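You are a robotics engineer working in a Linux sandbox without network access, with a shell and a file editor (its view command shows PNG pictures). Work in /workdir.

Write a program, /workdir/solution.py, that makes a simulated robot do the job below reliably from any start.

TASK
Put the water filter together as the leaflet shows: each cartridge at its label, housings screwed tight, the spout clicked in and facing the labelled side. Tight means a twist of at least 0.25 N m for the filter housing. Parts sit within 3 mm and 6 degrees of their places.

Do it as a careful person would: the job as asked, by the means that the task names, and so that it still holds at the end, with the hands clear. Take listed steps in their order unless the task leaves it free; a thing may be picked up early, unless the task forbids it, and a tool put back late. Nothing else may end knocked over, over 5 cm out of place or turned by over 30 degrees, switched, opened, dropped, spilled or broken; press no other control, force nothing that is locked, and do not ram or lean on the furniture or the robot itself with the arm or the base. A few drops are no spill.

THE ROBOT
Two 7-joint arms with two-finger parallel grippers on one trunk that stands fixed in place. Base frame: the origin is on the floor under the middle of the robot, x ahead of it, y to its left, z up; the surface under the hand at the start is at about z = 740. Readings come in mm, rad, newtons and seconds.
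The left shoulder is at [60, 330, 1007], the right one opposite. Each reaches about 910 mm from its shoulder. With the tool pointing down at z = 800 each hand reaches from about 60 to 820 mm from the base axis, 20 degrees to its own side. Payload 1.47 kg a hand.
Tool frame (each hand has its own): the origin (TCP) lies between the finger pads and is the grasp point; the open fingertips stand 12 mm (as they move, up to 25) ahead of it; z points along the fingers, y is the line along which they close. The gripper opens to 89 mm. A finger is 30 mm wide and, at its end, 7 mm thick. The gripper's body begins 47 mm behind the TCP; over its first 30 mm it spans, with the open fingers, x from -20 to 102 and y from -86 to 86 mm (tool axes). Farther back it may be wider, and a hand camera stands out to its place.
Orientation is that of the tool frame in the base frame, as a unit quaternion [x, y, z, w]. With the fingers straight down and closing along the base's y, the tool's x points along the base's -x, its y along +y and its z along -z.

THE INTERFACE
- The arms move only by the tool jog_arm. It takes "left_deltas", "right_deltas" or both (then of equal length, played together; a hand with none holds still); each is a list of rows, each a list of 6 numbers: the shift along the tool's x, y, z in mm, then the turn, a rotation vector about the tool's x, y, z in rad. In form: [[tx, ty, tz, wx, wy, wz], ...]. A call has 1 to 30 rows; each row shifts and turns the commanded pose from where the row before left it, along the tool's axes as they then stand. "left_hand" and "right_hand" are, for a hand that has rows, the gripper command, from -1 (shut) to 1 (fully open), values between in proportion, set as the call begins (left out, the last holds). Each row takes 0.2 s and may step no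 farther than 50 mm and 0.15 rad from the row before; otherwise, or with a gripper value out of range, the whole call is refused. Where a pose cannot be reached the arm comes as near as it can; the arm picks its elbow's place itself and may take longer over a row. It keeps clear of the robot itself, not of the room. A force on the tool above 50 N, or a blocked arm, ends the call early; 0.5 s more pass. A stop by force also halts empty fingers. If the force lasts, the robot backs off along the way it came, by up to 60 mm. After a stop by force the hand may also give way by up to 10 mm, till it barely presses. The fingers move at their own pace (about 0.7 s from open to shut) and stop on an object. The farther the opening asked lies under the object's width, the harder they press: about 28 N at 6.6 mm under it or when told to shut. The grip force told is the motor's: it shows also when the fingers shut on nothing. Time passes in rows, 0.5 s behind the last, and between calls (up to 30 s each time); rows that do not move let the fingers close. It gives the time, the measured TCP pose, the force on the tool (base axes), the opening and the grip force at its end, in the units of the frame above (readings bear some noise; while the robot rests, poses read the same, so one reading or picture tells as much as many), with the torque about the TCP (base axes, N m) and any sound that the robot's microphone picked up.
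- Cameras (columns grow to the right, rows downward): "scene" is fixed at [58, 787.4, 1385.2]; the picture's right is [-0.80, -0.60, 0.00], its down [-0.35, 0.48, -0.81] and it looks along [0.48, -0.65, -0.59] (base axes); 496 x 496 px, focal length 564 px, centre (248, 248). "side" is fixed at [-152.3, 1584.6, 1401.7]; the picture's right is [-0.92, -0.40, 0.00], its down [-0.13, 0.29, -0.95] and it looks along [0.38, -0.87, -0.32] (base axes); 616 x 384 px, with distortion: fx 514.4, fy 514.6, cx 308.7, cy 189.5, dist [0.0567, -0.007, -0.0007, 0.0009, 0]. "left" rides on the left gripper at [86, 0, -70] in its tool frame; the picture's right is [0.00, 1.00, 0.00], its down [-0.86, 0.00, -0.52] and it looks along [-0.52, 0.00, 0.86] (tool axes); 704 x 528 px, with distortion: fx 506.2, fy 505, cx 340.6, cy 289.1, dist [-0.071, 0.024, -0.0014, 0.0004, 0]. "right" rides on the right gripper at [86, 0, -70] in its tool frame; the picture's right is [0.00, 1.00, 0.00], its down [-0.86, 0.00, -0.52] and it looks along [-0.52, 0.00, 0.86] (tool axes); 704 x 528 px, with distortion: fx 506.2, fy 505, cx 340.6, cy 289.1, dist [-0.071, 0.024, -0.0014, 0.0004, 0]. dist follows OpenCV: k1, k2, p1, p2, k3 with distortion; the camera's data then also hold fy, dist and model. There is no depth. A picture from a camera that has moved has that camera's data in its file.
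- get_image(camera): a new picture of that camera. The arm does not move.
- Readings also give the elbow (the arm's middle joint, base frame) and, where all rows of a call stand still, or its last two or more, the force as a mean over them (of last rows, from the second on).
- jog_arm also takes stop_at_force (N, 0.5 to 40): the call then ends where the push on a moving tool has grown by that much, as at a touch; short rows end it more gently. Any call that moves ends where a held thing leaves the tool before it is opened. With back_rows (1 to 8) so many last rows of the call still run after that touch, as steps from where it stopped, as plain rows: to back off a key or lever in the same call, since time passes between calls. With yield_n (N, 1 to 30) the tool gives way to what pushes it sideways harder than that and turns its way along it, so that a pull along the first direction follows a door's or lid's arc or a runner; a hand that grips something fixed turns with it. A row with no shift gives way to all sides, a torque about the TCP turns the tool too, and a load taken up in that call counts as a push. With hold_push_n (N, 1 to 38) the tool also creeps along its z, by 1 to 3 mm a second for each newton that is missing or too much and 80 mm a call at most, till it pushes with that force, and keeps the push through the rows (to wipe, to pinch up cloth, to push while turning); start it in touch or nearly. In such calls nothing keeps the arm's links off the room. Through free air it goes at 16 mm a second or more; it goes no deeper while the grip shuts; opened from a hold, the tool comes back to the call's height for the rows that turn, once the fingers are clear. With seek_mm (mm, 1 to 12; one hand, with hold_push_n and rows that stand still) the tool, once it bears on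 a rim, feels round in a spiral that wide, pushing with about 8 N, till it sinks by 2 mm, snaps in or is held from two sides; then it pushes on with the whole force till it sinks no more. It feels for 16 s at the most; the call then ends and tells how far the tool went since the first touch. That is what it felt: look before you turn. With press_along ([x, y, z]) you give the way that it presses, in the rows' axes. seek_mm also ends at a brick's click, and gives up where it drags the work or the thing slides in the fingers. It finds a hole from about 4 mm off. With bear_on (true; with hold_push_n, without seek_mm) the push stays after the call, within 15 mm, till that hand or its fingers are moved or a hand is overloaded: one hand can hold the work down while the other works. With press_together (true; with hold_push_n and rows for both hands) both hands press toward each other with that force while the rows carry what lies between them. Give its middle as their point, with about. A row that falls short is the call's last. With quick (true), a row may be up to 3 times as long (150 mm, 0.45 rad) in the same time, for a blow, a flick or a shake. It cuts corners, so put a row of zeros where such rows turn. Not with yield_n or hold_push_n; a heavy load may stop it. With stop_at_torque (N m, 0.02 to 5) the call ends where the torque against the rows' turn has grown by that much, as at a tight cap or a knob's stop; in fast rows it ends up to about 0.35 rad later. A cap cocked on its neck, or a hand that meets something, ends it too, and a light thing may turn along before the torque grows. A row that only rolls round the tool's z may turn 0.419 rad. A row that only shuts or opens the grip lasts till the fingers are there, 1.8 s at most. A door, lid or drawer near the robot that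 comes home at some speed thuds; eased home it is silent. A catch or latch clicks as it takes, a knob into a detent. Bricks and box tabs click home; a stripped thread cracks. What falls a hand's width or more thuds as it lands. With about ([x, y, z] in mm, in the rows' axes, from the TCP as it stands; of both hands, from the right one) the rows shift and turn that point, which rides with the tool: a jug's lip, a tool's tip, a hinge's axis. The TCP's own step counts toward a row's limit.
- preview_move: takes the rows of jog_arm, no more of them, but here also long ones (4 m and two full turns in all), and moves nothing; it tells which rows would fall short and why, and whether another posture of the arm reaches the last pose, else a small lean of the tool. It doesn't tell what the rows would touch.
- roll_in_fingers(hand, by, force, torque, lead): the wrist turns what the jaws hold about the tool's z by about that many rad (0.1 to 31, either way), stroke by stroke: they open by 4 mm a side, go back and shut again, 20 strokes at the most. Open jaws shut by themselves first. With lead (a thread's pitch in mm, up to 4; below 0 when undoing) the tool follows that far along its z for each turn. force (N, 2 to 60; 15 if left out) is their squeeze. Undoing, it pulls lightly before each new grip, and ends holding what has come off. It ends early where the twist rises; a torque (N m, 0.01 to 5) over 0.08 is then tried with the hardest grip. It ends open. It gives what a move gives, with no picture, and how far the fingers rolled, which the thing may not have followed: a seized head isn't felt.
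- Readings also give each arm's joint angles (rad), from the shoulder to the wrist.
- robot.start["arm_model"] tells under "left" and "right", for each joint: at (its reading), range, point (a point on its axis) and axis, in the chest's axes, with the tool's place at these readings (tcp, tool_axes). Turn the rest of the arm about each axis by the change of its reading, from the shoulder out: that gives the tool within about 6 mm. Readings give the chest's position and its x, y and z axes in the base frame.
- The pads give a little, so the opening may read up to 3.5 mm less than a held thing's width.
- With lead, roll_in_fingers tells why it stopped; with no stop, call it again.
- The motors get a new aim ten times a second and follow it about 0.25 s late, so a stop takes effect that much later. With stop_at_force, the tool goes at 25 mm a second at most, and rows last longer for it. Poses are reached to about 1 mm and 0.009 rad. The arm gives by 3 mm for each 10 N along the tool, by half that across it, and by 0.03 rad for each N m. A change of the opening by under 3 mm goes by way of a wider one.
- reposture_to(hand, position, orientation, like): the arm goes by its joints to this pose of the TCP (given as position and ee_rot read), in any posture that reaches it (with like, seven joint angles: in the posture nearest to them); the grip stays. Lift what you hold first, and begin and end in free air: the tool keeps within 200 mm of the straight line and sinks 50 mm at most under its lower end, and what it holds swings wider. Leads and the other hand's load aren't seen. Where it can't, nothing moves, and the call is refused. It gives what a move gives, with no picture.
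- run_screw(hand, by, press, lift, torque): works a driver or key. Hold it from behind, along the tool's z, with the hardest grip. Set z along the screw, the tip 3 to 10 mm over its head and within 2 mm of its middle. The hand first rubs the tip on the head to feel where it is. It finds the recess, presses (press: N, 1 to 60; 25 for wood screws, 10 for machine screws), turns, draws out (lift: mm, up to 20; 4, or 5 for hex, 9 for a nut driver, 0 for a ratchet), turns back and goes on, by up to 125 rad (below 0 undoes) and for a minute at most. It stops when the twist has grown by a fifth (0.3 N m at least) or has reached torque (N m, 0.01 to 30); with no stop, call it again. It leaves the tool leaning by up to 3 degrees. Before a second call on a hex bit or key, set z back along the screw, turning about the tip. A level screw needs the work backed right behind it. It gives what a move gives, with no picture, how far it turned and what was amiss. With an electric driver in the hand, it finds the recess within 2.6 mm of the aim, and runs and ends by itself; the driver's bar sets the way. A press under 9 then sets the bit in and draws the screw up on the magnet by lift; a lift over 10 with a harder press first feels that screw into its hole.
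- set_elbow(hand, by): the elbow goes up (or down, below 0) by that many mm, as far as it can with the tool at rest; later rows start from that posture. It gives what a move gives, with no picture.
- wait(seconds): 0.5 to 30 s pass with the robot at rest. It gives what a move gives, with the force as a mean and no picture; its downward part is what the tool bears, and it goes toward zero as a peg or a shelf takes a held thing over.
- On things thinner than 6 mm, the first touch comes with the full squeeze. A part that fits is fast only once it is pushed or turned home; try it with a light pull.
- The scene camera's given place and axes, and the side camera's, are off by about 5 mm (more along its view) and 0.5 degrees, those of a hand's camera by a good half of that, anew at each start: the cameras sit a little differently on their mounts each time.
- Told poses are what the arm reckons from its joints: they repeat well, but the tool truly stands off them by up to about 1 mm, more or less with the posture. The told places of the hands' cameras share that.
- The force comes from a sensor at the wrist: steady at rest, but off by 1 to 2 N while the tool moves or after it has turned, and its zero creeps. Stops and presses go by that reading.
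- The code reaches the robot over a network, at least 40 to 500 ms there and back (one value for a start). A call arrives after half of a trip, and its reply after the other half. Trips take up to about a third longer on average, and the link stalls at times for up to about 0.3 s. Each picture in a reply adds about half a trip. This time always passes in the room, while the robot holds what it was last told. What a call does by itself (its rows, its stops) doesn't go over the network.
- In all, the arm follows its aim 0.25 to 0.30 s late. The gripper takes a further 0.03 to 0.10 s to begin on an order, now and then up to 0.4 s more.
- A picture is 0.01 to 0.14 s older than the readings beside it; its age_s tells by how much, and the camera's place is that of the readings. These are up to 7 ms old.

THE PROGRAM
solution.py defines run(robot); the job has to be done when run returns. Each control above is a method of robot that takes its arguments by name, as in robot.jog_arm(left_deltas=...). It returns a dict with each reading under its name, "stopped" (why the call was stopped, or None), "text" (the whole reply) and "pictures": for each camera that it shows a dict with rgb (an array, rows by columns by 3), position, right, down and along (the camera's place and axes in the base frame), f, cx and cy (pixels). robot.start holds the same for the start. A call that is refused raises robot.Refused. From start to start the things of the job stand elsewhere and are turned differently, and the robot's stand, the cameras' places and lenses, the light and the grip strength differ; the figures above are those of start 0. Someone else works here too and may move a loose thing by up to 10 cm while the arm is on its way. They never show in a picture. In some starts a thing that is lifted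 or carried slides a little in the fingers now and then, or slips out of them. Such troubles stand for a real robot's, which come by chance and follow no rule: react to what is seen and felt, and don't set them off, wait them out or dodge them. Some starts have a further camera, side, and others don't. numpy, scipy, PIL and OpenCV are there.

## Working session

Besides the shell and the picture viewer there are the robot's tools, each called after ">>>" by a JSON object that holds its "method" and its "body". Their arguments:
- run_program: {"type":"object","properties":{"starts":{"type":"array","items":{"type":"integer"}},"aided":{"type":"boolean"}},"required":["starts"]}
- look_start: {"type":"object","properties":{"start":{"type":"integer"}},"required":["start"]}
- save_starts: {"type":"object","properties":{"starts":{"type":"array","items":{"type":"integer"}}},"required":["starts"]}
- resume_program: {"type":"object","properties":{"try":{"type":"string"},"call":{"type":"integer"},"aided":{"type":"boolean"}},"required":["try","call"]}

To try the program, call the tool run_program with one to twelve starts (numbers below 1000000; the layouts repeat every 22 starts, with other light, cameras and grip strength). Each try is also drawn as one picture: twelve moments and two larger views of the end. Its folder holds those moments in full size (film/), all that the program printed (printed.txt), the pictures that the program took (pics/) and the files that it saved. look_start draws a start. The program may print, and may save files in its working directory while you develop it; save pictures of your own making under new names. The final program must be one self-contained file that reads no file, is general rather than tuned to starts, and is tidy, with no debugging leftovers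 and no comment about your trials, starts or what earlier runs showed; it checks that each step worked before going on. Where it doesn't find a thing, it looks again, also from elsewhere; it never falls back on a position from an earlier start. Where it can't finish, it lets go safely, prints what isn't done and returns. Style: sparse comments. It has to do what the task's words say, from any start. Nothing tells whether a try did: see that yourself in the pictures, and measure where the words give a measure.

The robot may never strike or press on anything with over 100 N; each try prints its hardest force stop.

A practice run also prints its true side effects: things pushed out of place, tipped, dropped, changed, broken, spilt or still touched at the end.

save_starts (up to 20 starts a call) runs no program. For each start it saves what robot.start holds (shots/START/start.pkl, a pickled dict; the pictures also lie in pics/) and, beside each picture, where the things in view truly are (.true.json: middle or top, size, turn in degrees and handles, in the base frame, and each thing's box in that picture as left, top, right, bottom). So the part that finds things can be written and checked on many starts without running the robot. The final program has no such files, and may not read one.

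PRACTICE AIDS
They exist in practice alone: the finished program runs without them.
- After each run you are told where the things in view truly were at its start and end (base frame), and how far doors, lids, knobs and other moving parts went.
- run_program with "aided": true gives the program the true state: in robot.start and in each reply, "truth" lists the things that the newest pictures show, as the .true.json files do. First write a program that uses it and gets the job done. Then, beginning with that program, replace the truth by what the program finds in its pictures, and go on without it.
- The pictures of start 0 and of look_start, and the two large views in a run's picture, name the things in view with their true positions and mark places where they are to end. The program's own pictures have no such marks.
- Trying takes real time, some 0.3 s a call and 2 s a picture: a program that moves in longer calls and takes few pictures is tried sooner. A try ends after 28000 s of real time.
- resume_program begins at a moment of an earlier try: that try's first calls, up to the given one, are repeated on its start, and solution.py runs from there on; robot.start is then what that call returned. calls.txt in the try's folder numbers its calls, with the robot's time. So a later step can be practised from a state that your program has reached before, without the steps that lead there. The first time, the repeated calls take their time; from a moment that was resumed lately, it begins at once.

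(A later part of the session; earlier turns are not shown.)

```bash
cd /workdir && cat src/f_scene.py src/g_plan.py
```

```text
# ---------------------------------------------------------------- the scene

DBG = 0
TABLE, TABLE_FRONT, TABLE_HALF_WIDTH = 740, 200, 595


class Scene:
    """What lies where, as last seen."""

    def __init__(self):
        self.base = self.board = self.spout = None
        self.loose, self.placed, self.mirages = [], [], []

    @property
    def wall(self):
        """The y of the wall at the table's right end."""
        return self.board.foot[1] - TABLE_HALF_WIDTH if self.board else -np.inf

    def floor(self, points):
        if self.board is None:
            return np.full(len(points), TABLE + BOARD.slab[2])
        on_board = (abs(apply(inv(self.board.pose), points)[:, :2]) < BOARD.slab[:2]).all(1)
        return TABLE + BOARD.slab[2] * on_board

    def backdrop(self, points):
        """The height of the leaflet, which leans back behind the board, or else of the floor."""
        if self.board is None:
            return self.floor(points)
        along, behind, _ = apply(inv(self.board.pose), points).T
        return self.floor(points) + (abs(along) < 225) * (1.4 * (behind - 158)).clip(0, 280)

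    def on_table(self, thing):
        skin = thing.skin
        return ((skin[:, 2] - self.backdrop(skin)).min() > -12 and skin[:, 1].min() > self.wall - 10
                and thing.middle[0] > TABLE_FRONT)

    def ceiling(self, points, margin, part=None):
        """The height of what stands under each point, save part; loose things are taken as wider by margin."""
        height, low, high = self.backdrop(points), points.min(0), points.max(0)
        for thing in self.others(part):
            skin, reach = thing.skin, 30 if thing is self.base else margin
            skin = skin[((skin > low - reach) & (skin < high + reach))[:, :2].all(1)]
            if len(skin):
                height = np.maximum(height, ((cdist(points[:, :2], skin[:, :2]) < reach) * skin[:, 2]).max(1))
        return height

    def fixture_distance(self, points):
        local = apply(inv(self.board.pose), points)[:, None] - FIXTURES[:, :3]
        local[..., :2] = abs(local[..., :2]) - FIXTURES[:, 3:]
        return length(local.clip(0)).min(1)

    def crowding(self, arm, pose, opening, part=None):
        """0 for a hand in free air, more the closer it comes to things, and infinite if it might touch them."""
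        wrist, elbow = arm.posture(pose)[:2]
        joints = np.linspace(wrist, elbow, 5)[:3, None] + 60 * np.vstack([ring(8), -Z])
        body = np.vstack([apply(pose, body_points(opening)), *joints])
        jaws = apply(pose, jaw_points(opening))
        hand = np.vstack([body, jaws])
        if part:
            jaws = np.vstack([jaws, apply(pose, jaw_points(opening - LEEWAY))])
        gaps = [10 * (hand[:, 2] - self.backdrop(hand)).min(), hand[:, 1].min() - self.wall - 15,
                self.base.distance(body).min() - 4, 3 * self.base.distance(jaws).min() - 4,
                4 * self.fixture_distance(np.vstack([body, jaws])).min() - 4]
        gaps += [4 * thing.distance(body).min() if thing is part else thing.distance(hand).min() - 5
                 for thing in self.loose if cdist(hand, [thing.middle]).min() < thing.kind.middle + 100]
        return np.exp(np.divide(gaps, -10)).sum() * 3 if min(gaps) > 0 else np.inf

    def free_spots(self, part):
        """Level places with room around them, the best for this part first."""
        spots = apply(self.board.pose, lattice(np.arange(-400, 401, 40), np.arange(-310, 30, 40), [0]))
        spots[:, 2] = self.floor(spots)
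        level = np.all([self.floor(spots + 42 * way) == spots[:, 2] for way in ring(8)], 0)
        room = np.min([thing.distance(spots + 15 * Z) for thing in self.loose + [self.base] if thing is not part], 0)
        merit = room.clip(0, 120) - 0.15 * norm(spots - part.middle, axis=1)
        return [spots[i] for i in np.argsort(-merit) if level[i] and room[i] > 55]

    def has_room(self, part, pose):
        """Whether the part would rest level and clear of all else at that pose."""
        moved = replace(part, pose=pose)
        return (self.on_table(moved) and np.ptp(self.floor(moved.skin)) == 0
                and all(other.distance(moved.skin).min() > 20 for other in self.others(part)))

    def parts(self, kind):
        return [thing for thing in self.loose if thing.kind is kind]

    def others(self, thing=None):
        return [other for other in self.loose + [self.base, self.spout] if other and other is not thing]

    def lose(self, things):
        self.loose = [thing for thing in self.loose if thing not in things]
        self.mirages += things
        if things:
            raise Setback(f"a {things[-1].kind.name} is no longer where it was seen")

    def searches(self, kind, thorough):
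        """Ways of resting, each with where to look for it and the things that leave no room for it."""
        if kind is BASES:
            yield kind.rests, (380, -350), (760, 450), self.loose
            return
        table = (TABLE_FRONT - 10, self.wall + 15), self.board.foot + (155, TABLE_HALF_WIDTH - 10, 0)
        cup = apply(self.board.pose, FIXTURES[0, :3])
        for way in kind.rests:
            yield [way], *((cup - 110, cup + 110) if way is SPOUTS.rests[0] else table), self.others()
        for level in kind.levels if thorough else ():
            margin, skin = 10 if level else 60 + kind.middle, self.base.skin
            yield shift(level * Z) @ kind.slants, skin.min(0) - margin, skin.max(0) + margin, self.loose + self.placed

    def find(self, kind, views, count, thorough=False):
        """Up to count things of this kind that are not known yet."""
        known = self.others(self.base if kind is BASES else None)
        rated, found, sure = [], [], []
        for ways, low, high, taken in self.searches(kind, thorough):
            if len(sure) >= count and not DBG:
                break
            tried = []
            rests = [turn(yaw * DEG * Z) @ way for way in ways
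                     for yaw in ([0] if Thing(kind.shape, way, kind).spins else kind.yaws)]
            for score, pose in scan(kind, rests, views, low, high, self.floor, taken + sure * (not DBG)):
                part = Thing(kind.shape, pose, kind)
                if len(tried) > count + 5 or score < 0.12:
                    break
                if all(norm(part.middle - middle) > 22 for middle in tried):
                    tried.append(part.middle)
                    part.pose, share = fit(kind.shape, pose, views, part.play(5, min(len(ways), 3)), part.middle, known)
                    if DBG: print('   ', len(ways), round(score, 2), round(share, 2), part.middle, round(np.degrees(np.arccos(part.axis[2]))), self.on_table(part), part.tinted(views, known), any(map(part.overlaps, known)), round(time.process_time()))
                    if share > kind.proof and self.on_table(part) and part.tinted(views, known):
                        trust = 0.6 ** sum(norm(part.middle - mirage.middle) < 15 for mirage in self.mirages)
                        rated.append((trust * score * share, trust * share, part))
            found, sure = [], []
            for _, share, part in sorted(rated, key=lambda entry: -entry[0]):
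                if len(found) < count and not any(map(part.overlaps, known + found)):
                    found.append(part)
                    sure += [part] * bool(share > kind.sure)
        return found

    def find_base(self, views):
        for base in self.find(BASES, views, 1):
            self.base = self.base or base
            self.base.pose = base.pose
            if self.board is None:
                guess = at_height(base.pose @ shift(20 * Y), TABLE)
                self.board = Thing(BOARD, fit(BOARD, guess, views, freedom((10, 10, 0), (0, 0, 1)), base.foot)[0])
            return True
        return False

    def read_labels(self, views):
        """The cartridge that belongs on each boss: its label has its colour."""
        colours = []
        for x in BOSSES:
            label = apply(self.base.pose, lattice(np.arange(x - 28, x + 29, 4), [-48], np.arange(8, 25, 2)))
            facing = [view for view in views if apply(inv(self.base.pose), view.eye)[1] < -150]
            spots = [view.index(view.project(label)) for view in facing]
            seen = [view.colour[at][(view.open > view.cover(self.loose))[at]] for view, at in zip(facing, spots)]
            if sum(map(len, seen)) < 40:
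                return None
            colours.append(np.median(np.vstack(seen), 0))
        red, blue, light = np.transpose(colours)
        orange = np.argmax(red - blue)
        black = min((i for i in range(3) if i != orange), key=lambda i: light[i])
        return [MINERAL if i == orange else CARBON if i == black else SEDIMENT for i in range(3)]

    def refit(self, thing, views, plays, focus=None, also=(), proof=None):
        """Updates where a thing is, within the narrowest play that fits about as well as any.

        Tells whether it was seen, or gives None if it is out of sight.
        """
        others = self.others(thing) + list(also)
        if max(view.exposure(thing, others) for view in views) < (0.2 if focus is None else 0.1):
            return None
        fits = [fit(thing.shape, thing.pose, views, play, thing.middle if focus is None else focus, others, focus)
                for play in plays]
        pose, share = fits[np.argmax([share - 0.06 * i for i, (_, share) in enumerate(fits)])]
        seen = bool(share > (proof or thing.kind.proof) and replace(thing, pose=pose).tinted(views, others))
        if seen:
            thing.pose = pose
        return seen


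# ---------------------------------------------------------------- planning

HIGH, LIFT, NEAR = 1090, 50, 220
LEANS = np.array([0, 4, -4, 8, -8, 12, -12, 16, -16]) * DEG
SIDE_LEANS = np.arange(-22, 51, 6) * DEG


@dataclass
class Plan:
    cost: float
    arm: Arm
    part: Thing
    hold: Hold
    held: np.ndarray  # the part's pose in the tool frame
    take: np.ndarray  # the tool's poses where it grips and where it lets go
    give: np.ndarray = None
    aside: bool = False  # whether it ends on a free spot rather than at a seat

    @property
    def load(self):
        return apply(self.held, self.part.shape.skin)

    def suits(self, rest):
        """Whether the hand stays steep enough, and off the floor, when it lets the part rest in that way."""
        tool = rest @ inv(self.held)
        return tool[2, 2] < -0.42 and apply(tool, hand_points(self.hold.opening))[:, 2].min() > 0


def ranked(plans):
    return sorted((plan for plan in plans if plan.cost < np.inf), key=lambda plan: plan.cost)


def spun(pose, about):
    return [turn(yaw * DEG * Z, about) @ pose for yaw in range(0, 360, 15)]


class Planner:
    def __init__(self, scene, arms):
        self.scene, self.arms = scene, arms
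        self.misses = []  # tool poses at which a grip has failed

    def parking(self, arm):
        return tool_pose((340, max(450 * arm.side, self.scene.wall + 190), HIGH), 55 * DEG * arm.side, -14 * DEG)

    def lifted(self, pose, opening, load=(), part=None, margin=35):
        """The pose, raised until the hand and its load pass over everything but part."""
        points = apply(pose, np.vstack([hand_points(opening), np.reshape(load, (-1, 3))]))
        return shift(max(0, (self.scene.ceiling(points, margin, part) + 32 - points[:, 2]).max()) * Z) @ pose

    def route(self, arm, start, goal, *hand):
        """Waypoints that lead up from start, across, and end over goal."""
        start, goal = self.lifted(start, *hand), self.lifted(goal, *hand)
        across = arm.sweep(start, goal)[:-1]
        heights = [self.lifted(pose, *hand, margin=120)[2, 3] for pose in across]
        heights = [min(max(heights[:i + 1]), max(heights[i:])) for i in range(len(across))]
        across = [arm.within_reach(at_height(pose, height)) for pose, height in zip(across, heights)]
        return [arm.within_reach(self.lifted(pose, *hand)) for pose in (start, *across, goal)]

    def make_way(self, arm):
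        """Parks the other arm."""
        for other in self.arms:
            if other is not arm and norm(other.pose - self.parking(other)) > 10:
                other.cruise(*self.route(other, other.aim, self.parking(other), OPEN))

    def effort(self, arm, pose):
        other = self.parking(self.arms[arm is self.arms[0]])[:2, 3]
        apart = min(norm(apply(pose, back * Z)[:2] - other) for back in (0, -250))
        return arm.strain(pose) if apart > 250 else np.inf

    def rated(self, arm, poses, opening, part=None, held=None, count=3):
        """The few easiest of these tool poses, each after its cost."""
        costs = np.array([self.effort(arm, pose) + 2 * (1 + pose[2, 2]) ** 2 for pose in poses])
        for i in np.flatnonzero(costs < np.inf):
            costs[i] += self.scene.crowding(arm, poses[i], opening, part)
        rated = []
        for i in np.argsort(costs):
            if costs[i] < np.inf and len(rated) < count:
                load = apply(inv(poses[i]) @ part.pose if held is None else held, part.shape.skin) if part else ()
                cost = costs[i] + self.effort(arm, self.lifted(shift(LIFT * Z) @ poses[i], opening, load, part=part))
                rated += [(cost, poses[i])] if cost < np.inf else []
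        return sorted(rated, key=lambda entry: entry[0])

    def workable(self, plan):
        self.make_way(plan.arm)
        there = self.route(plan.arm, plan.arm.aim, plan.take, plan.hold.opening)
        onward = self.route(plan.arm, shift(LIFT * Z) @ plan.take, plan.give, plan.hold.opening, plan.load, plan.part)
        return plan.arm.can_follow([*there, plan.take, *onward, plan.give])

    def takes(self, part, hold, lean, facings):
        """Tool poses for this hold at which the fingers close square to the part's axis, and about level."""
        point = apply(part.pose, hold.point)
        ground = self.scene.floor([point])[0] + 33 * (abs(apply(inv(self.scene.base.pose), point)) < BASE.slab)[:2].all()
        for yaw in part.yaw + np.multiply(facings, DEG):
            _, across, up = apply(turn(-yaw * Z), part.axis)
            bank = -np.arctan2(across if up > 0 else -across, abs(up) + 1e-6)
            if abs(bank) < 15 * DEG:
                take = turn(apply(turn(yaw * Z), bank * X), point) @ tool_pose(point, yaw, lean)
                take = take @ shift((hold.bite - fingertip(hold.width)) * Z)
                yield shift(max(0, ground + 0.5 - apply(take, jaw_points(hold.width))[:, 2].min()) * Z) @ take

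    def grasps(self, part):
        """Ways to take a part, the cheapest first."""
        kind, plans = part.kind, []
        if not part.upright:
            ways = [part, part.flipped()] if part.shape is CARTRIDGE else [part]
            styles = [(way, hold, lean if facing else -lean, (facing, facing + 15, facing - 15))
                      for way, hold, facing, lean in product(ways, kind.side_holds, (0, 180), SIDE_LEANS)]
        elif kind is SPOUTS:
            styles = product([part], kind.holds, LEANS, ([0], [180]))
        elif part.spins:
            styles = product([part], kind.holds, LEANS, [range(0, 360, 15)])
        else:
            styles = product([part], kind.holds, 2 * LEANS, (range(-90, 90, 10), range(90, 270, 10)))
        for (way, hold, lean, facings), arm in product(styles, self.arms):
            takes = list(self.takes(way, hold, lean, facings))
            for cost, take in self.rated(arm, takes, hold.opening, part, count=2):
                if part.upright:
                    cost += 5 * abs(lean) + 3 * (facings == [180]) + 2 * kind.holds.index(hold)
                cost += 8 * sum(norm((take - miss) * (1, 1, 1, 0.03)) < 0.4 for miss in self.misses)
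                plans.append(Plan(cost, arm, part, hold, inv(take) @ way.pose, take))
        return ranked(plans)

    def deliveries(self, grasps, goal):
        """Plans that bring a part to goal with these grasps, the cheapest first."""
        plans = []
        for plan in grasps:
            part = plan.part
            if plans and part.upright and plans[0].cost <= plan.cost:
                break
            give = shift(part.kind.drop * Z) @ goal @ inv(plan.held)
            gives = spun(give, goal[:3, 3]) if replace(part, pose=goal).spins else [give]
            plans = ranked(plans + [replace(plan, cost=plan.cost + cost, give=give)
                                    for cost, give in self.rated(plan.arm, gives, plan.hold.opening, part, plan.held)])
        return plans

    def resting_places(self, part, rest, seat, away_from=()):
        """Spot by spot, the poses at which the part may be left resting in that way."""
        if part.kind is SPOUTS and rest is SPOUTS.rests[0]:
            yield [seat @ turn(yaw * DEG * Z) for yaw in range(0, 181, 15)]
            return
        arms = [arm for arm in self.arms if seat is None or norm((seat[:3, 3] - arm.shoulder)[:2]) < 660]
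        for spot in self.scene.free_spots(part):
            if (all(norm((spot - point)[:2]) > NEAR for point in away_from)
                    and any(300 < norm((spot - arm.shoulder)[:2]) < 630 for arm in arms)):
                poses = spun(shift(spot) @ rest, spot)[::24 if replace(part, pose=rest).spins else 2]
                yield [pose for pose in poses if self.scene.has_room(part, pose)]

    def prospect(self, part, pose, seat):
        """The cost of the next move toward its seat, were the part to rest at pose."""
        was, part.pose = part.pose, pose
        plans = [plan for plan in self.grasps(part) if part.upright or any(map(plan.suits, part.rests[:-1]))]
        if seat is not None and (part.upright or part.kind is SPOUTS):
            goals = [seat] if part.upright else next(self.resting_places(part, part.rests[0], seat))[::3]
            plans = ranked(plan for goal in goals for plan in self.deliveries(plans, goal))
        part.pose = was
        return plans[0].cost if plans else np.inf

    def relocation(self, part, seat=None, away_from=()):
        """A plan to leave a part where it can go on from: more nearly upright, or else turned."""
        for rest in part.rests:
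            grasps, offers = [plan for plan in self.grasps(part) if plan.suits(rest)], []
            for goals in self.resting_places(part, rest, seat, away_from) if grasps else ():
                for goal in goals:
                    plans = self.deliveries(grasps, goal)
                    onward = self.prospect(part, goal, seat) if plans else np.inf
                    if onward < np.inf:
                        offers.append([replace(plan, cost=plan.cost + onward, aside=True) for plan in plans[:8]])
                if len(offers) >= 3 * len(goals) > 0:
                    break
            for plan in ranked(sum(offers, []))[:30]:
                if part.upright or self.workable(plan):
                    return plan
        return None

    def advance(self, parts, seat):
        """A plan that brings one of these parts to its seat, or else stands it up or hands it over."""
        direct = ranked(plan for part in parts if part.upright for plan in self.deliveries(self.grasps(part), seat))
        detours = (self.relocation(part, seat) for part in sorted(parts, key=lambda part: part.upright)
                   if part.kind.side_holds)
        return direct[0] if direct else next(filter(None, detours), None)

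    def clearing(self, parts, seat):
        """A plan that sets aside a neighbour which keeps these parts from their seat."""
        scene, everything = self.scene, self.scene.loose
        points = [seat[:3, 3]] + [part.middle for part in parts]
        gaps = {thing: min(norm((thing.middle - point)[:2]) for point in points)
                for thing in everything if thing.kind not in (SEALS, SPOUTS) and thing not in parts}
        neighbours = sorted((thing for thing in gaps if gaps[thing] < NEAR), key=gaps.get)
        for i, thing in enumerate(neighbours):
            scene.loose = [other for other in everything if other not in neighbours[:i + 1]]
            helps = self.advance(parts, seat)
            scene.loose = everything
            plan = helps and self.relocation(thing, away_from=points)
            if plan:
                return plan
        return None

    def viewpoint(self, point, bearing):
        """An arm and a pose from which its camera sees a point, from as near to that bearing as can be."""
        for off, distance, lean, arm in product((0, 25, -25, 50, -50, 90, -90), (230, 300, 370), (10, 0, -12), self.arms):
            pose = tool_pose(point, bearing + np.pi + off * DEG, lean * DEG) @ shift(-apply(MOUNT, distance * Z))
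            if self.effort(arm, pose) + self.scene.crowding(arm, pose, OPEN) < 4 and self.lifted(pose, OPEN)[2, 3] < pose[2, 3] + 1:
                return arm, pose
        raise Setback("no arm gets a view of that place")
```

```bash
cd /workdir && cat src/h_job.py
```

```text
# ---------------------------------------------------------------- the job

VIEWPOINTS = (((400, 70, 10), (600, 40, 20), (620, 270, 90), (560, 400, 40), (400, 250, 90)),
              ((470, 0, 60), (560, 120, 170), (600, 420, 130), (420, 420, 30), (340, 150, 30)),
              ((360, 30, 20), (620, 170, 30), (560, 330, 180), (450, 380, 250), (450, 100, 200)))
PITCH, THREAD_DEPTH, TIGHT = 3, 9, 0.4
NUDGES = np.vstack([0 * X, 0 * X, 1.6 * ring(4), 3 * ring(6)])


@dataclass(eq=False)
class Step:
    kind: Kind
    x: float
    height: float = None  # of its part's foot, once that is seen in place
    begun: bool = False

    def __str__(self):
        return self.kind.name + (f" at place {BOSSES.index(self.x) + 1}" if self.x in BOSSES else "")


class Job:
    def __init__(self, robot):
        self.robot, self.scene = robot, Scene()
        self.arms = [Arm(robot, name, self.scene) for name in HANDS]
        self.planner = Planner(self.scene, self.arms)
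        self.further_viewpoints = cycle(VIEWPOINTS[1:])
        self.steps = [Step(kind, x) for kinds in ([SEALS] * 3, (SEDIMENT, CARBON, MINERAL), [BUNGS] * 3, [HOUSINGS] * 3)
                      for kind, x in zip(kinds, BOSSES)] + [Step(SPOUTS, SOCKET)]
        self.todo = list(self.steps)
        self.labels = self.carrying = None

    def seat(self, step):
        return self.scene.base.pose @ shift((step.x, 0, step.kind.seat)) @ turn(-np.pi / 2 * Z)

    def record(self, step, height):
        """Notes at what height the part of this step is on the base, if it is there."""
        scene, step.height = self.scene, height
        scene.base.shape, scene.placed, scene.spout = BASE, [], None
        for done in self.steps:
            if done.height is not None:
                pose = shift((done.height - done.kind.seat) * Z) @ self.seat(done)
                scene.placed.append(Thing(done.kind.shape, pose, done.kind))
                if done.kind is SPOUTS:
                    scene.spout = scene.placed[-1]
                else:
                    scene.base.shape = scene.base.shape.joined(done.kind.shape, done.x, done.height)

    # ---- getting about

    def travel(self, arm, goal, opening):
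        """Brings the hand over goal; an empty one opens on the way."""
        self.planner.make_way(arm)
        start, load = (shift(LIFT * Z) @ arm.aim, self.carrying.load) if self.carrying else (arm.aim, ())
        route = self.planner.route(arm, start, goal, opening, load)
        arm.move(route[0], step=15)
        self.check_grip()
        arm.cruise(*route[1:], opening=None if self.carrying else opening, then=[goal])
        self.check_grip()

    def descend(self, arm, goal):
        arm.move(at_height(goal, max(arm.aim[2, 3], goal[2, 3])), step=15)
        if arm.feel(goal) and arm.feel(goal):
            raise Setback(f"something is in the way of the {arm.name} hand")

    def rise(self, arm):
        arm.move(*[arm.within_reach(at_height(arm.aim, z)) for z in np.linspace(arm.aim[2, 3], HIGH, 9)[1:]], step=20)

    # ---- looking

    def look_for_base(self):
        left = self.arms[0]
        views = [arm.look() for arm in self.arms]
        left.unwind()
        for x, y, yaw in (400, 200, 15), (480, 260, 25), (360, 330, 30), (440, 140, 10):
            if self.scene.find_base(views):
                return self.arms[1].unwind()
            left.cruise(tool_pose((x, y, HIGH), yaw * DEG, -5 * DEG))
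            views = [left.look()]
        raise Setback("the filter base is not to be seen")

    def look_around(self, viewpoints):
        views = []
        for arm, other in self.arms, self.arms[::-1]:
            other.cruise(self.planner.parking(other))
            fresh = []
            for x, aside, yaw in viewpoints:
                at = np.array([x, max(self.scene.board.foot[1] + aside * arm.side, self.scene.wall + 220), HIGH])
                poses = [arm.within_reach(tool_pose(at, (yaw + more) * DEG * arm.side, -12 * DEG))
                         for more in range(0, 120, 10)]
                arm.cruise(next(pose for pose in poses if abs(arm.posture(pose).roll) < 2.55), opening=OPEN)
                fresh.append(arm.look())
            views += arm.calibrate(fresh)
        return views

    def recheck(self, views):
        """Takes up again the steps whose cartridge or bung has been knocked off."""
        covered = [step.x for step in self.steps if step.kind is HOUSINGS and step.height is not None]
        for step in self.steps[3:9]:
            if step.height is not None and step.x not in covered:
                self.record(step, None)
                part = Thing(step.kind.shape, self.seat(step), step.kind)
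                if self.scene.refit(part, views, [part.play(2, 1)]) is not False:
                    self.record(step, step.kind.seat)
        self.todo = [step for step in self.steps if step in self.todo or step.height is None]

    def survey(self, thorough):
        """Finds the base and the parts that are still needed, from further places while some are missing."""
        scene, views = self.scene, []
        if scene.base is None:
            self.look_for_base()
        for spout in scene.parts(SPOUTS):
            spout.examined = False
        for viewpoints in VIEWPOINTS[0], next(self.further_viewpoints):
            views += self.look_around(viewpoints)
            scene.base.pose = at_height(scene.base.pose, *scene.floor([scene.base.foot]))
            if not scene.refit(scene.base, views, scene.base.plays(5, 1)) and not scene.find_base(views):
                continue
            scene.loose = [thing for thing in scene.loose if scene.refit(thing, views, thing.plays(3, 1)) is not False]
            self.recheck(views)
            missing = 0
            for kind in BUNGS, HOUSINGS, MINERAL, CARBON, SEALS, SEDIMENT, SPOUTS:
                count = sum(step.kind is kind and step.height is None for step in self.todo) - len(scene.parts(kind))
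                found = scene.find(kind, views, count, thorough)
                scene.loose += found
                missing += count - len(found)
            self.labels = self.labels or scene.read_labels(views)
            if self.labels and not missing:
                break
        if not self.labels:
            raise Setback("the labels are not to be seen")
        for step, kind in zip(self.steps[3:6], self.labels):
            step.kind = kind

    def view_of(self, point, bearing):
        arm, pose = self.planner.viewpoint(point, bearing)
        self.travel(arm, pose, OPEN)
        return arm.look()

    def in_place(self, step, arm=None, screwed=False):
        """Tells by sight whether the part of this step is in place; a seal that hangs askew is loose again."""
        scene, kind = self.scene, step.kind
        depth = THREAD_DEPTH * (kind is HOUSINGS)
        highest = -depth / 2 if screwed else 3.5 + depth / 2
        elsewhere = [thing for thing in scene.loose if norm(thing.foot - self.seat(step)[:3, 3]) > 25]
        for bearing in ([None] if arm else []) + [np.pi, 0]:
            self.record(step, kind.seat)
            view = arm.look() if bearing is None else self.view_of(apply(self.seat(step), kind.middle * Z), bearing)
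            self.record(step, None)
            self.sight_base(step, view, Thing(kind.shape, self.seat(step)))
            seat = self.seat(step)
            part = Thing(kind.shape, shift(-depth / 2 * Z) @ seat, kind)
            seen = scene.refit(part, [view], [freedom((1, 1, 2 + depth / 3))], proof=0.85 if kind is SEALS else None)
            *aside, above = part.foot - seat[:3, 3]
            if seen and norm(aside) < 3.5 and -4 - depth < above < highest:
                self.record(step, kind.seat - depth * (above < -depth / 2))
                scene.loose = elsewhere
                return True
            for way in ring(8) if kind is SEALS else ():
                part.pose = seat @ shift(10 * Z) @ turn(16 * DEG * way)
                if scene.refit(part, [view], [freedom((2, 2, 2), (6, 6, 0))], proof=0.85) and part.axis[2] < 0.99:
                    scene.loose = elsewhere + [replace(part, examined=True)]
                    return False
        return False

    def sight_base(self, step, view, part):
        base = self.scene.base
        if self.scene.refit(base, [view], base.plays(2.5, 1), self.seat(step)[:3, 3], [part]) is False:
            raise Setback("the base is no longer where it was seen")

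    def sight_part(self, part, view):
        """Updates where a loose part and its neighbours are, and tells whether the part is in sight."""
        scene = self.scene
        seen = scene.refit(part, [view], part.plays(3, 1))
        near = [thing for thing in scene.loose if 0 < norm(thing.middle - part.middle) < NEAR
                and view.exposure(thing, scene.others(thing)) > 0.7]
        gone = [thing for thing in near if not scene.refit(thing, [view], thing.plays(3, 1), proof=0.3)]
        scene.lose(gone + [part] * (seen is False))
        return seen

    def sight_load(self, view):
        """Updates how the carried part sits in the fingers, where it may have slid down or swung."""
        plan = self.carrying
        part, kind, closing = replace(plan.part, pose=view.tool @ plan.held), plan.part.kind, view.tool[:3, 1]
        shape, swing = (SpoutBody(), 2) if plan.hold in SPOUTS.holds else (part.shape, 6)
        level = turn((heading(closing) - np.pi / 2) * Z)
        pads = apply(view.tool, (fingertip(plan.hold.width) - plan.hold.bite / 2) * Z)
        fits = [(*fit(shape, part.pose, [view], freedom((1, 0.5, 1.5), kind.sway, level), part.middle), 0)]
        for drop, pitch in product(np.arange(0, plan.hold.bite + 15, 8), range(-3, 4)):
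            slid = turn(pitch * swing * DEG * closing, pads) @ shift(-drop * Z) @ part.pose
            pose, share = fit(shape, slid, [view], freedom((2, 0.5, 4), (kind.sway[0], swing / 2, 0), level), pads)
            doubt = (0.7 + 20 / kind.middle) * norm(pose[:3, 2] - part.axis) + 0.006 * norm(pose[:3, 3] - part.foot)
            fits.append((pose, share, min(0.04 + doubt, 0.2)))
        pose, share, _ = max(fits, key=lambda entry: entry[1] - entry[2])
        if share > kind.proof:
            part.pose, plan.held = pose, inv(view.tool) @ pose
        return part

    def examine(self, part):
        """Looks at a part from several sides; of a lying bung or housing that also tells which end is its top."""
        views = [self.view_of(part.middle, part.yaw + bearing * DEG) for bearing in (90, 180, 270)]
        self.scene.refit(part, views, part.plays(3, 3))
        if part.kind in (BUNGS, HOUSINGS):
            shape, others = BUNG if part.kind is BUNGS else HOUSING_CLOSE_UP, self.scene.others(part)
            part.pose = max(part, part.flipped(), key=lambda way: sum(
                fit(shape, way.pose, [view], way.play(3, 1), way.middle, others)[1] for view in views)).pose
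        if not self.scene.refit(part, views, part.plays(3, 1)):
            self.scene.lose([part])
        part.examined = True

    # ---- handling

    def check_grip(self):
        plan = self.carrying
        if plan and plan.arm.opening < plan.hold.asked + 1.5:
            self.carrying = None
            raise Setback(f"the {plan.part.kind.name} has slipped out of the fingers")

    def pick(self, plan):
        arm, part, opening = plan.arm, plan.part, plan.hold.opening
        part.pose = plan.take @ plan.held
        hover = shift((part.skin[:, 2].max() + 15 - apply(plan.take, jaw_points(opening))[:, 2].min()) * Z)
        self.travel(arm, plan.take, opening)
        self.sight_part(part, arm.look())
        self.descend(arm, hover @ part.pose @ inv(plan.held))
        if not self.sight_part(part, arm.look()):
            raise Setback(f"the {part.kind.name} is hidden")
        take = part.pose @ inv(plan.held)
        arm.settle(hover @ take)
        self.planner.misses.append(take)
        arm.feel(take, 4, 4)
        if norm((arm.pose - take)[:3, 3]) > 4:
            raise Setback(f"the fingers met something by the {part.kind.name}")
        arm.grip(plan.hold.asked)
        if abs(arm.opening - plan.hold.width) > 2.7:
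            arm.grip(opening)
            raise Setback(f"the {part.kind.name} is not properly in the fingers")
        self.planner.misses.pop()
        self.carrying = replace(plan, held=inv(arm.pose) @ part.pose)
        self.carrying.held[1, 3] = plan.held[1, 3]
        self.scene.loose.remove(part)

    def aligned(self, goal):
        """The tool pose, turned as little as may be, that has the carried part at goal."""
        arm, held = self.carrying.arm, self.carrying.held
        if self.carrying.hold in SPOUTS.holds:
            return goal @ inv(held)
        now = arm.aim @ held
        return shift(goal[:3, 3] - now[:3, 3]) @ turn(np.cross(now[:3, 2], goal[:3, 2]), now[:3, 3]) @ arm.aim

    def release(self):
        plan, self.carrying = self.carrying, None
        arm, part = plan.arm, plan.part
        part.pose = arm.pose @ plan.held
        arm.grip(plan.hold.opening - 4)
        clear = part.skin[:, 2].max() + 25 - apply(arm.aim, jaw_points(plan.hold.opening))[:, 2].min()
        arm.move(arm.within_reach(shift(clear * Z) @ arm.aim), step=12)

    def set_down(self, goal):
        plan = self.carrying
        self.travel(plan.arm, goal @ inv(plan.held), plan.hold.opening)
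        self.sight_load(plan.arm.look())
        self.descend(plan.arm, shift(25 * Z) @ self.aligned(goal))
        self.sight_load(plan.arm.look())
        plan.arm.move(at_height(self.aligned(goal), plan.arm.aim[2, 3]))
        plan.arm.feel(shift(-12 * Z) @ self.aligned(goal), 4, 2)
        self.release()
        self.scene.loose.append(plan.part)

    def relocate(self, plan):
        part = plan.part
        goal = shift(-part.kind.drop * Z) @ plan.give @ plan.held
        self.pick(plan)
        if part.kind is SPOUTS and replace(part, pose=goal).upright:
            self.insert(self.steps[-1])
            self.release()
            return self.scene.loose.append(Thing(SPOUT, shift(goal[:3, 3]) @ turn(part.yaw * Z), SPOUTS))
        self.set_down(goal)
        part.pose = shift((part.foot - goal[:3, 3]) * (1, 1, 0)) @ goal
        if not self.scene.refit(part, [plan.arm.look()], part.plays(3, 1)):
            self.sight_part(part, self.view_of(part.middle, 0))

    def insert(self, step):
        """Lowers the carried part onto its seat; a spout that is only being stood up stops short of the click."""
        plan, kind = self.carrying, step.kind
        arm = plan.arm

        def sight():
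            view = arm.look()
            self.sight_base(step, view, self.sight_load(view))

        def gap():
            return (arm.pose @ plan.held - self.seat(step))[2, 3]

        self.travel(arm, plan.give, plan.hold.opening)
        sight()
        self.descend(arm, shift(kind.entry * Z) @ self.aligned(self.seat(step)))
        for attempt, nudge in enumerate(NUDGES):
            sight()
            goal = shift(nudge) @ self.aligned(self.seat(step))
            arm.settle(at_height(goal, arm.aim[2, 3]), plan.held[:3, 3])
            if kind is SEALS:
                return arm.wriggle(gap() - kind.drop, self.seat(step)[:3, 3])
            arm.feel(at_height(arm.aim, goal[2, 3] + (5 if plan.aside else -12)), 4 if kind is SPOUTS else 6, 2.5)
            snapped = "snap" in arm.reading["text"]
            self.check_grip()
            if abs(gap()) > 3.5:
                sight()
            if (snapped or gap() < kind.slack) and (kind is not SPOUTS or plan.aside or self.click(8 + attempt)):
                return
            arm.move(shift(12 * Z) @ arm.aim, step=6)
        raise Setback(f"the {step} does not go in")

    def click(self, force):
        """Pushes the spout home, and tells whether it then withstands a light pull."""
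        arm = self.carrying.arm
        arm.feel(shift(-15 * Z) @ arm.aim, force, 1.5)
        pushed = arm.aim
        fast = arm.feel(shift(10 * Z) @ pushed, 6, 1)
        self.check_grip()
        arm.feel(pushed, 4, 1.5)
        return fast

    def at_seat(self, step):
        """The loose parts of this step's kind that lie on or by its seat."""
        return [part for part in self.scene.parts(step.kind) if cdist(part.skin[:, :2], [self.seat(step)[:2, 3]]).min() < 35]

    def bring(self, step):
        """Puts a part in, first standing it up, handing it over or clearing the way as needed."""
        for _ in range(8):
            seat = self.seat(step)
            parts = self.at_seat(step) or self.scene.parts(step.kind)
            plan = parts and (self.planner.advance(parts, seat) or self.planner.clearing(parts, seat))
            if not plan:
                break
            if plan.part.doubtful:
                self.examine(plan.part)
            elif plan.aside:
                self.relocate(plan)
            else:
                self.pick(plan)
                step.begun = True
                self.insert(step)
                return plan.arm
        raise Setback(f"no {step.kind.name} is in " + ("reach" if parts else "sight"))

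    def tighten(self, step):
        cap = apply(self.seat(step), 144 * Z)
        options = [(cost + norm(arm.aim[:3, 3] - cap) / 200, pose, arm) for arm in self.arms
                   for cost, pose in self.planner.rated(arm, spun(tool_pose(cap, 0), cap), 74)]
        if not options:
            raise Setback(f"no hand gets over the {step}")
        _, pose, arm = min(options, key=lambda option: option[0])
        self.travel(arm, pose, 74)
        self.sight_base(step, arm.look(), Thing(SEAL, self.seat(step)))
        self.descend(arm, shift(apply(self.seat(step), 144 * Z) - cap) @ pose)
        tight = arm.screw(31, TIGHT, PITCH) or arm.screw(15, TIGHT, PITCH)
        arm.grip(74)
        arm.move(shift(55 * Z) @ arm.aim, step=15)
        arm.unwind()
        if not tight:
            raise Setback(f"the {step} does not get tight")
        return arm

    def perform(self, step):
        kind = step.kind
        if step.height is None and not ((step.begun or self.at_seat(step)) and self.in_place(step)):
            arm = self.bring(step)
            self.release()
            if not self.in_place(step, arm):
                raise Setback(f"the {step} is not seen in place")
        if kind is HOUSINGS and not self.in_place(step, self.tighten(step), screwed=True):
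            raise Setback(f"the {step} is not screwed down")

    def free_hands(self):
        """Puts a carried part back where it was taken from, and lifts both hands."""
        if self.carrying:
            try:
                self.set_down(self.carrying.part.pose)
            except (Setback, self.robot.Refused):
                if self.carrying:
                    self.carrying.arm.feel(at_height(self.carrying.arm.aim, TABLE))
                    self.release()
        for arm in self.arms:
            arm.grip(min(OPEN, arm.opening + 12))
            self.rise(arm)

    def work(self):
        failures, surveyed = 0, False
        while self.todo and failures < 7:
            try:
                if not surveyed:
                    if failures:
                        self.free_hands()
                    self.survey(thorough=failures > 0)
                    surveyed = True
                self.perform(self.todo[0])
                self.todo.pop(0)
                failures = 0
            except (Setback, self.robot.Refused) as trouble:
                print(f"{self.todo[0]}: {trouble}")
                failures, surveyed = failures + 1, False


def run(robot):
    job = Job(robot)
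    job.work()
    try:
        job.free_hands()
    except (Setback, robot.Refused) as trouble:
        print(trouble)
    print("Not done: " + ", ".join(map(str, job.todo)) if job.todo else "The filter is assembled.")
```

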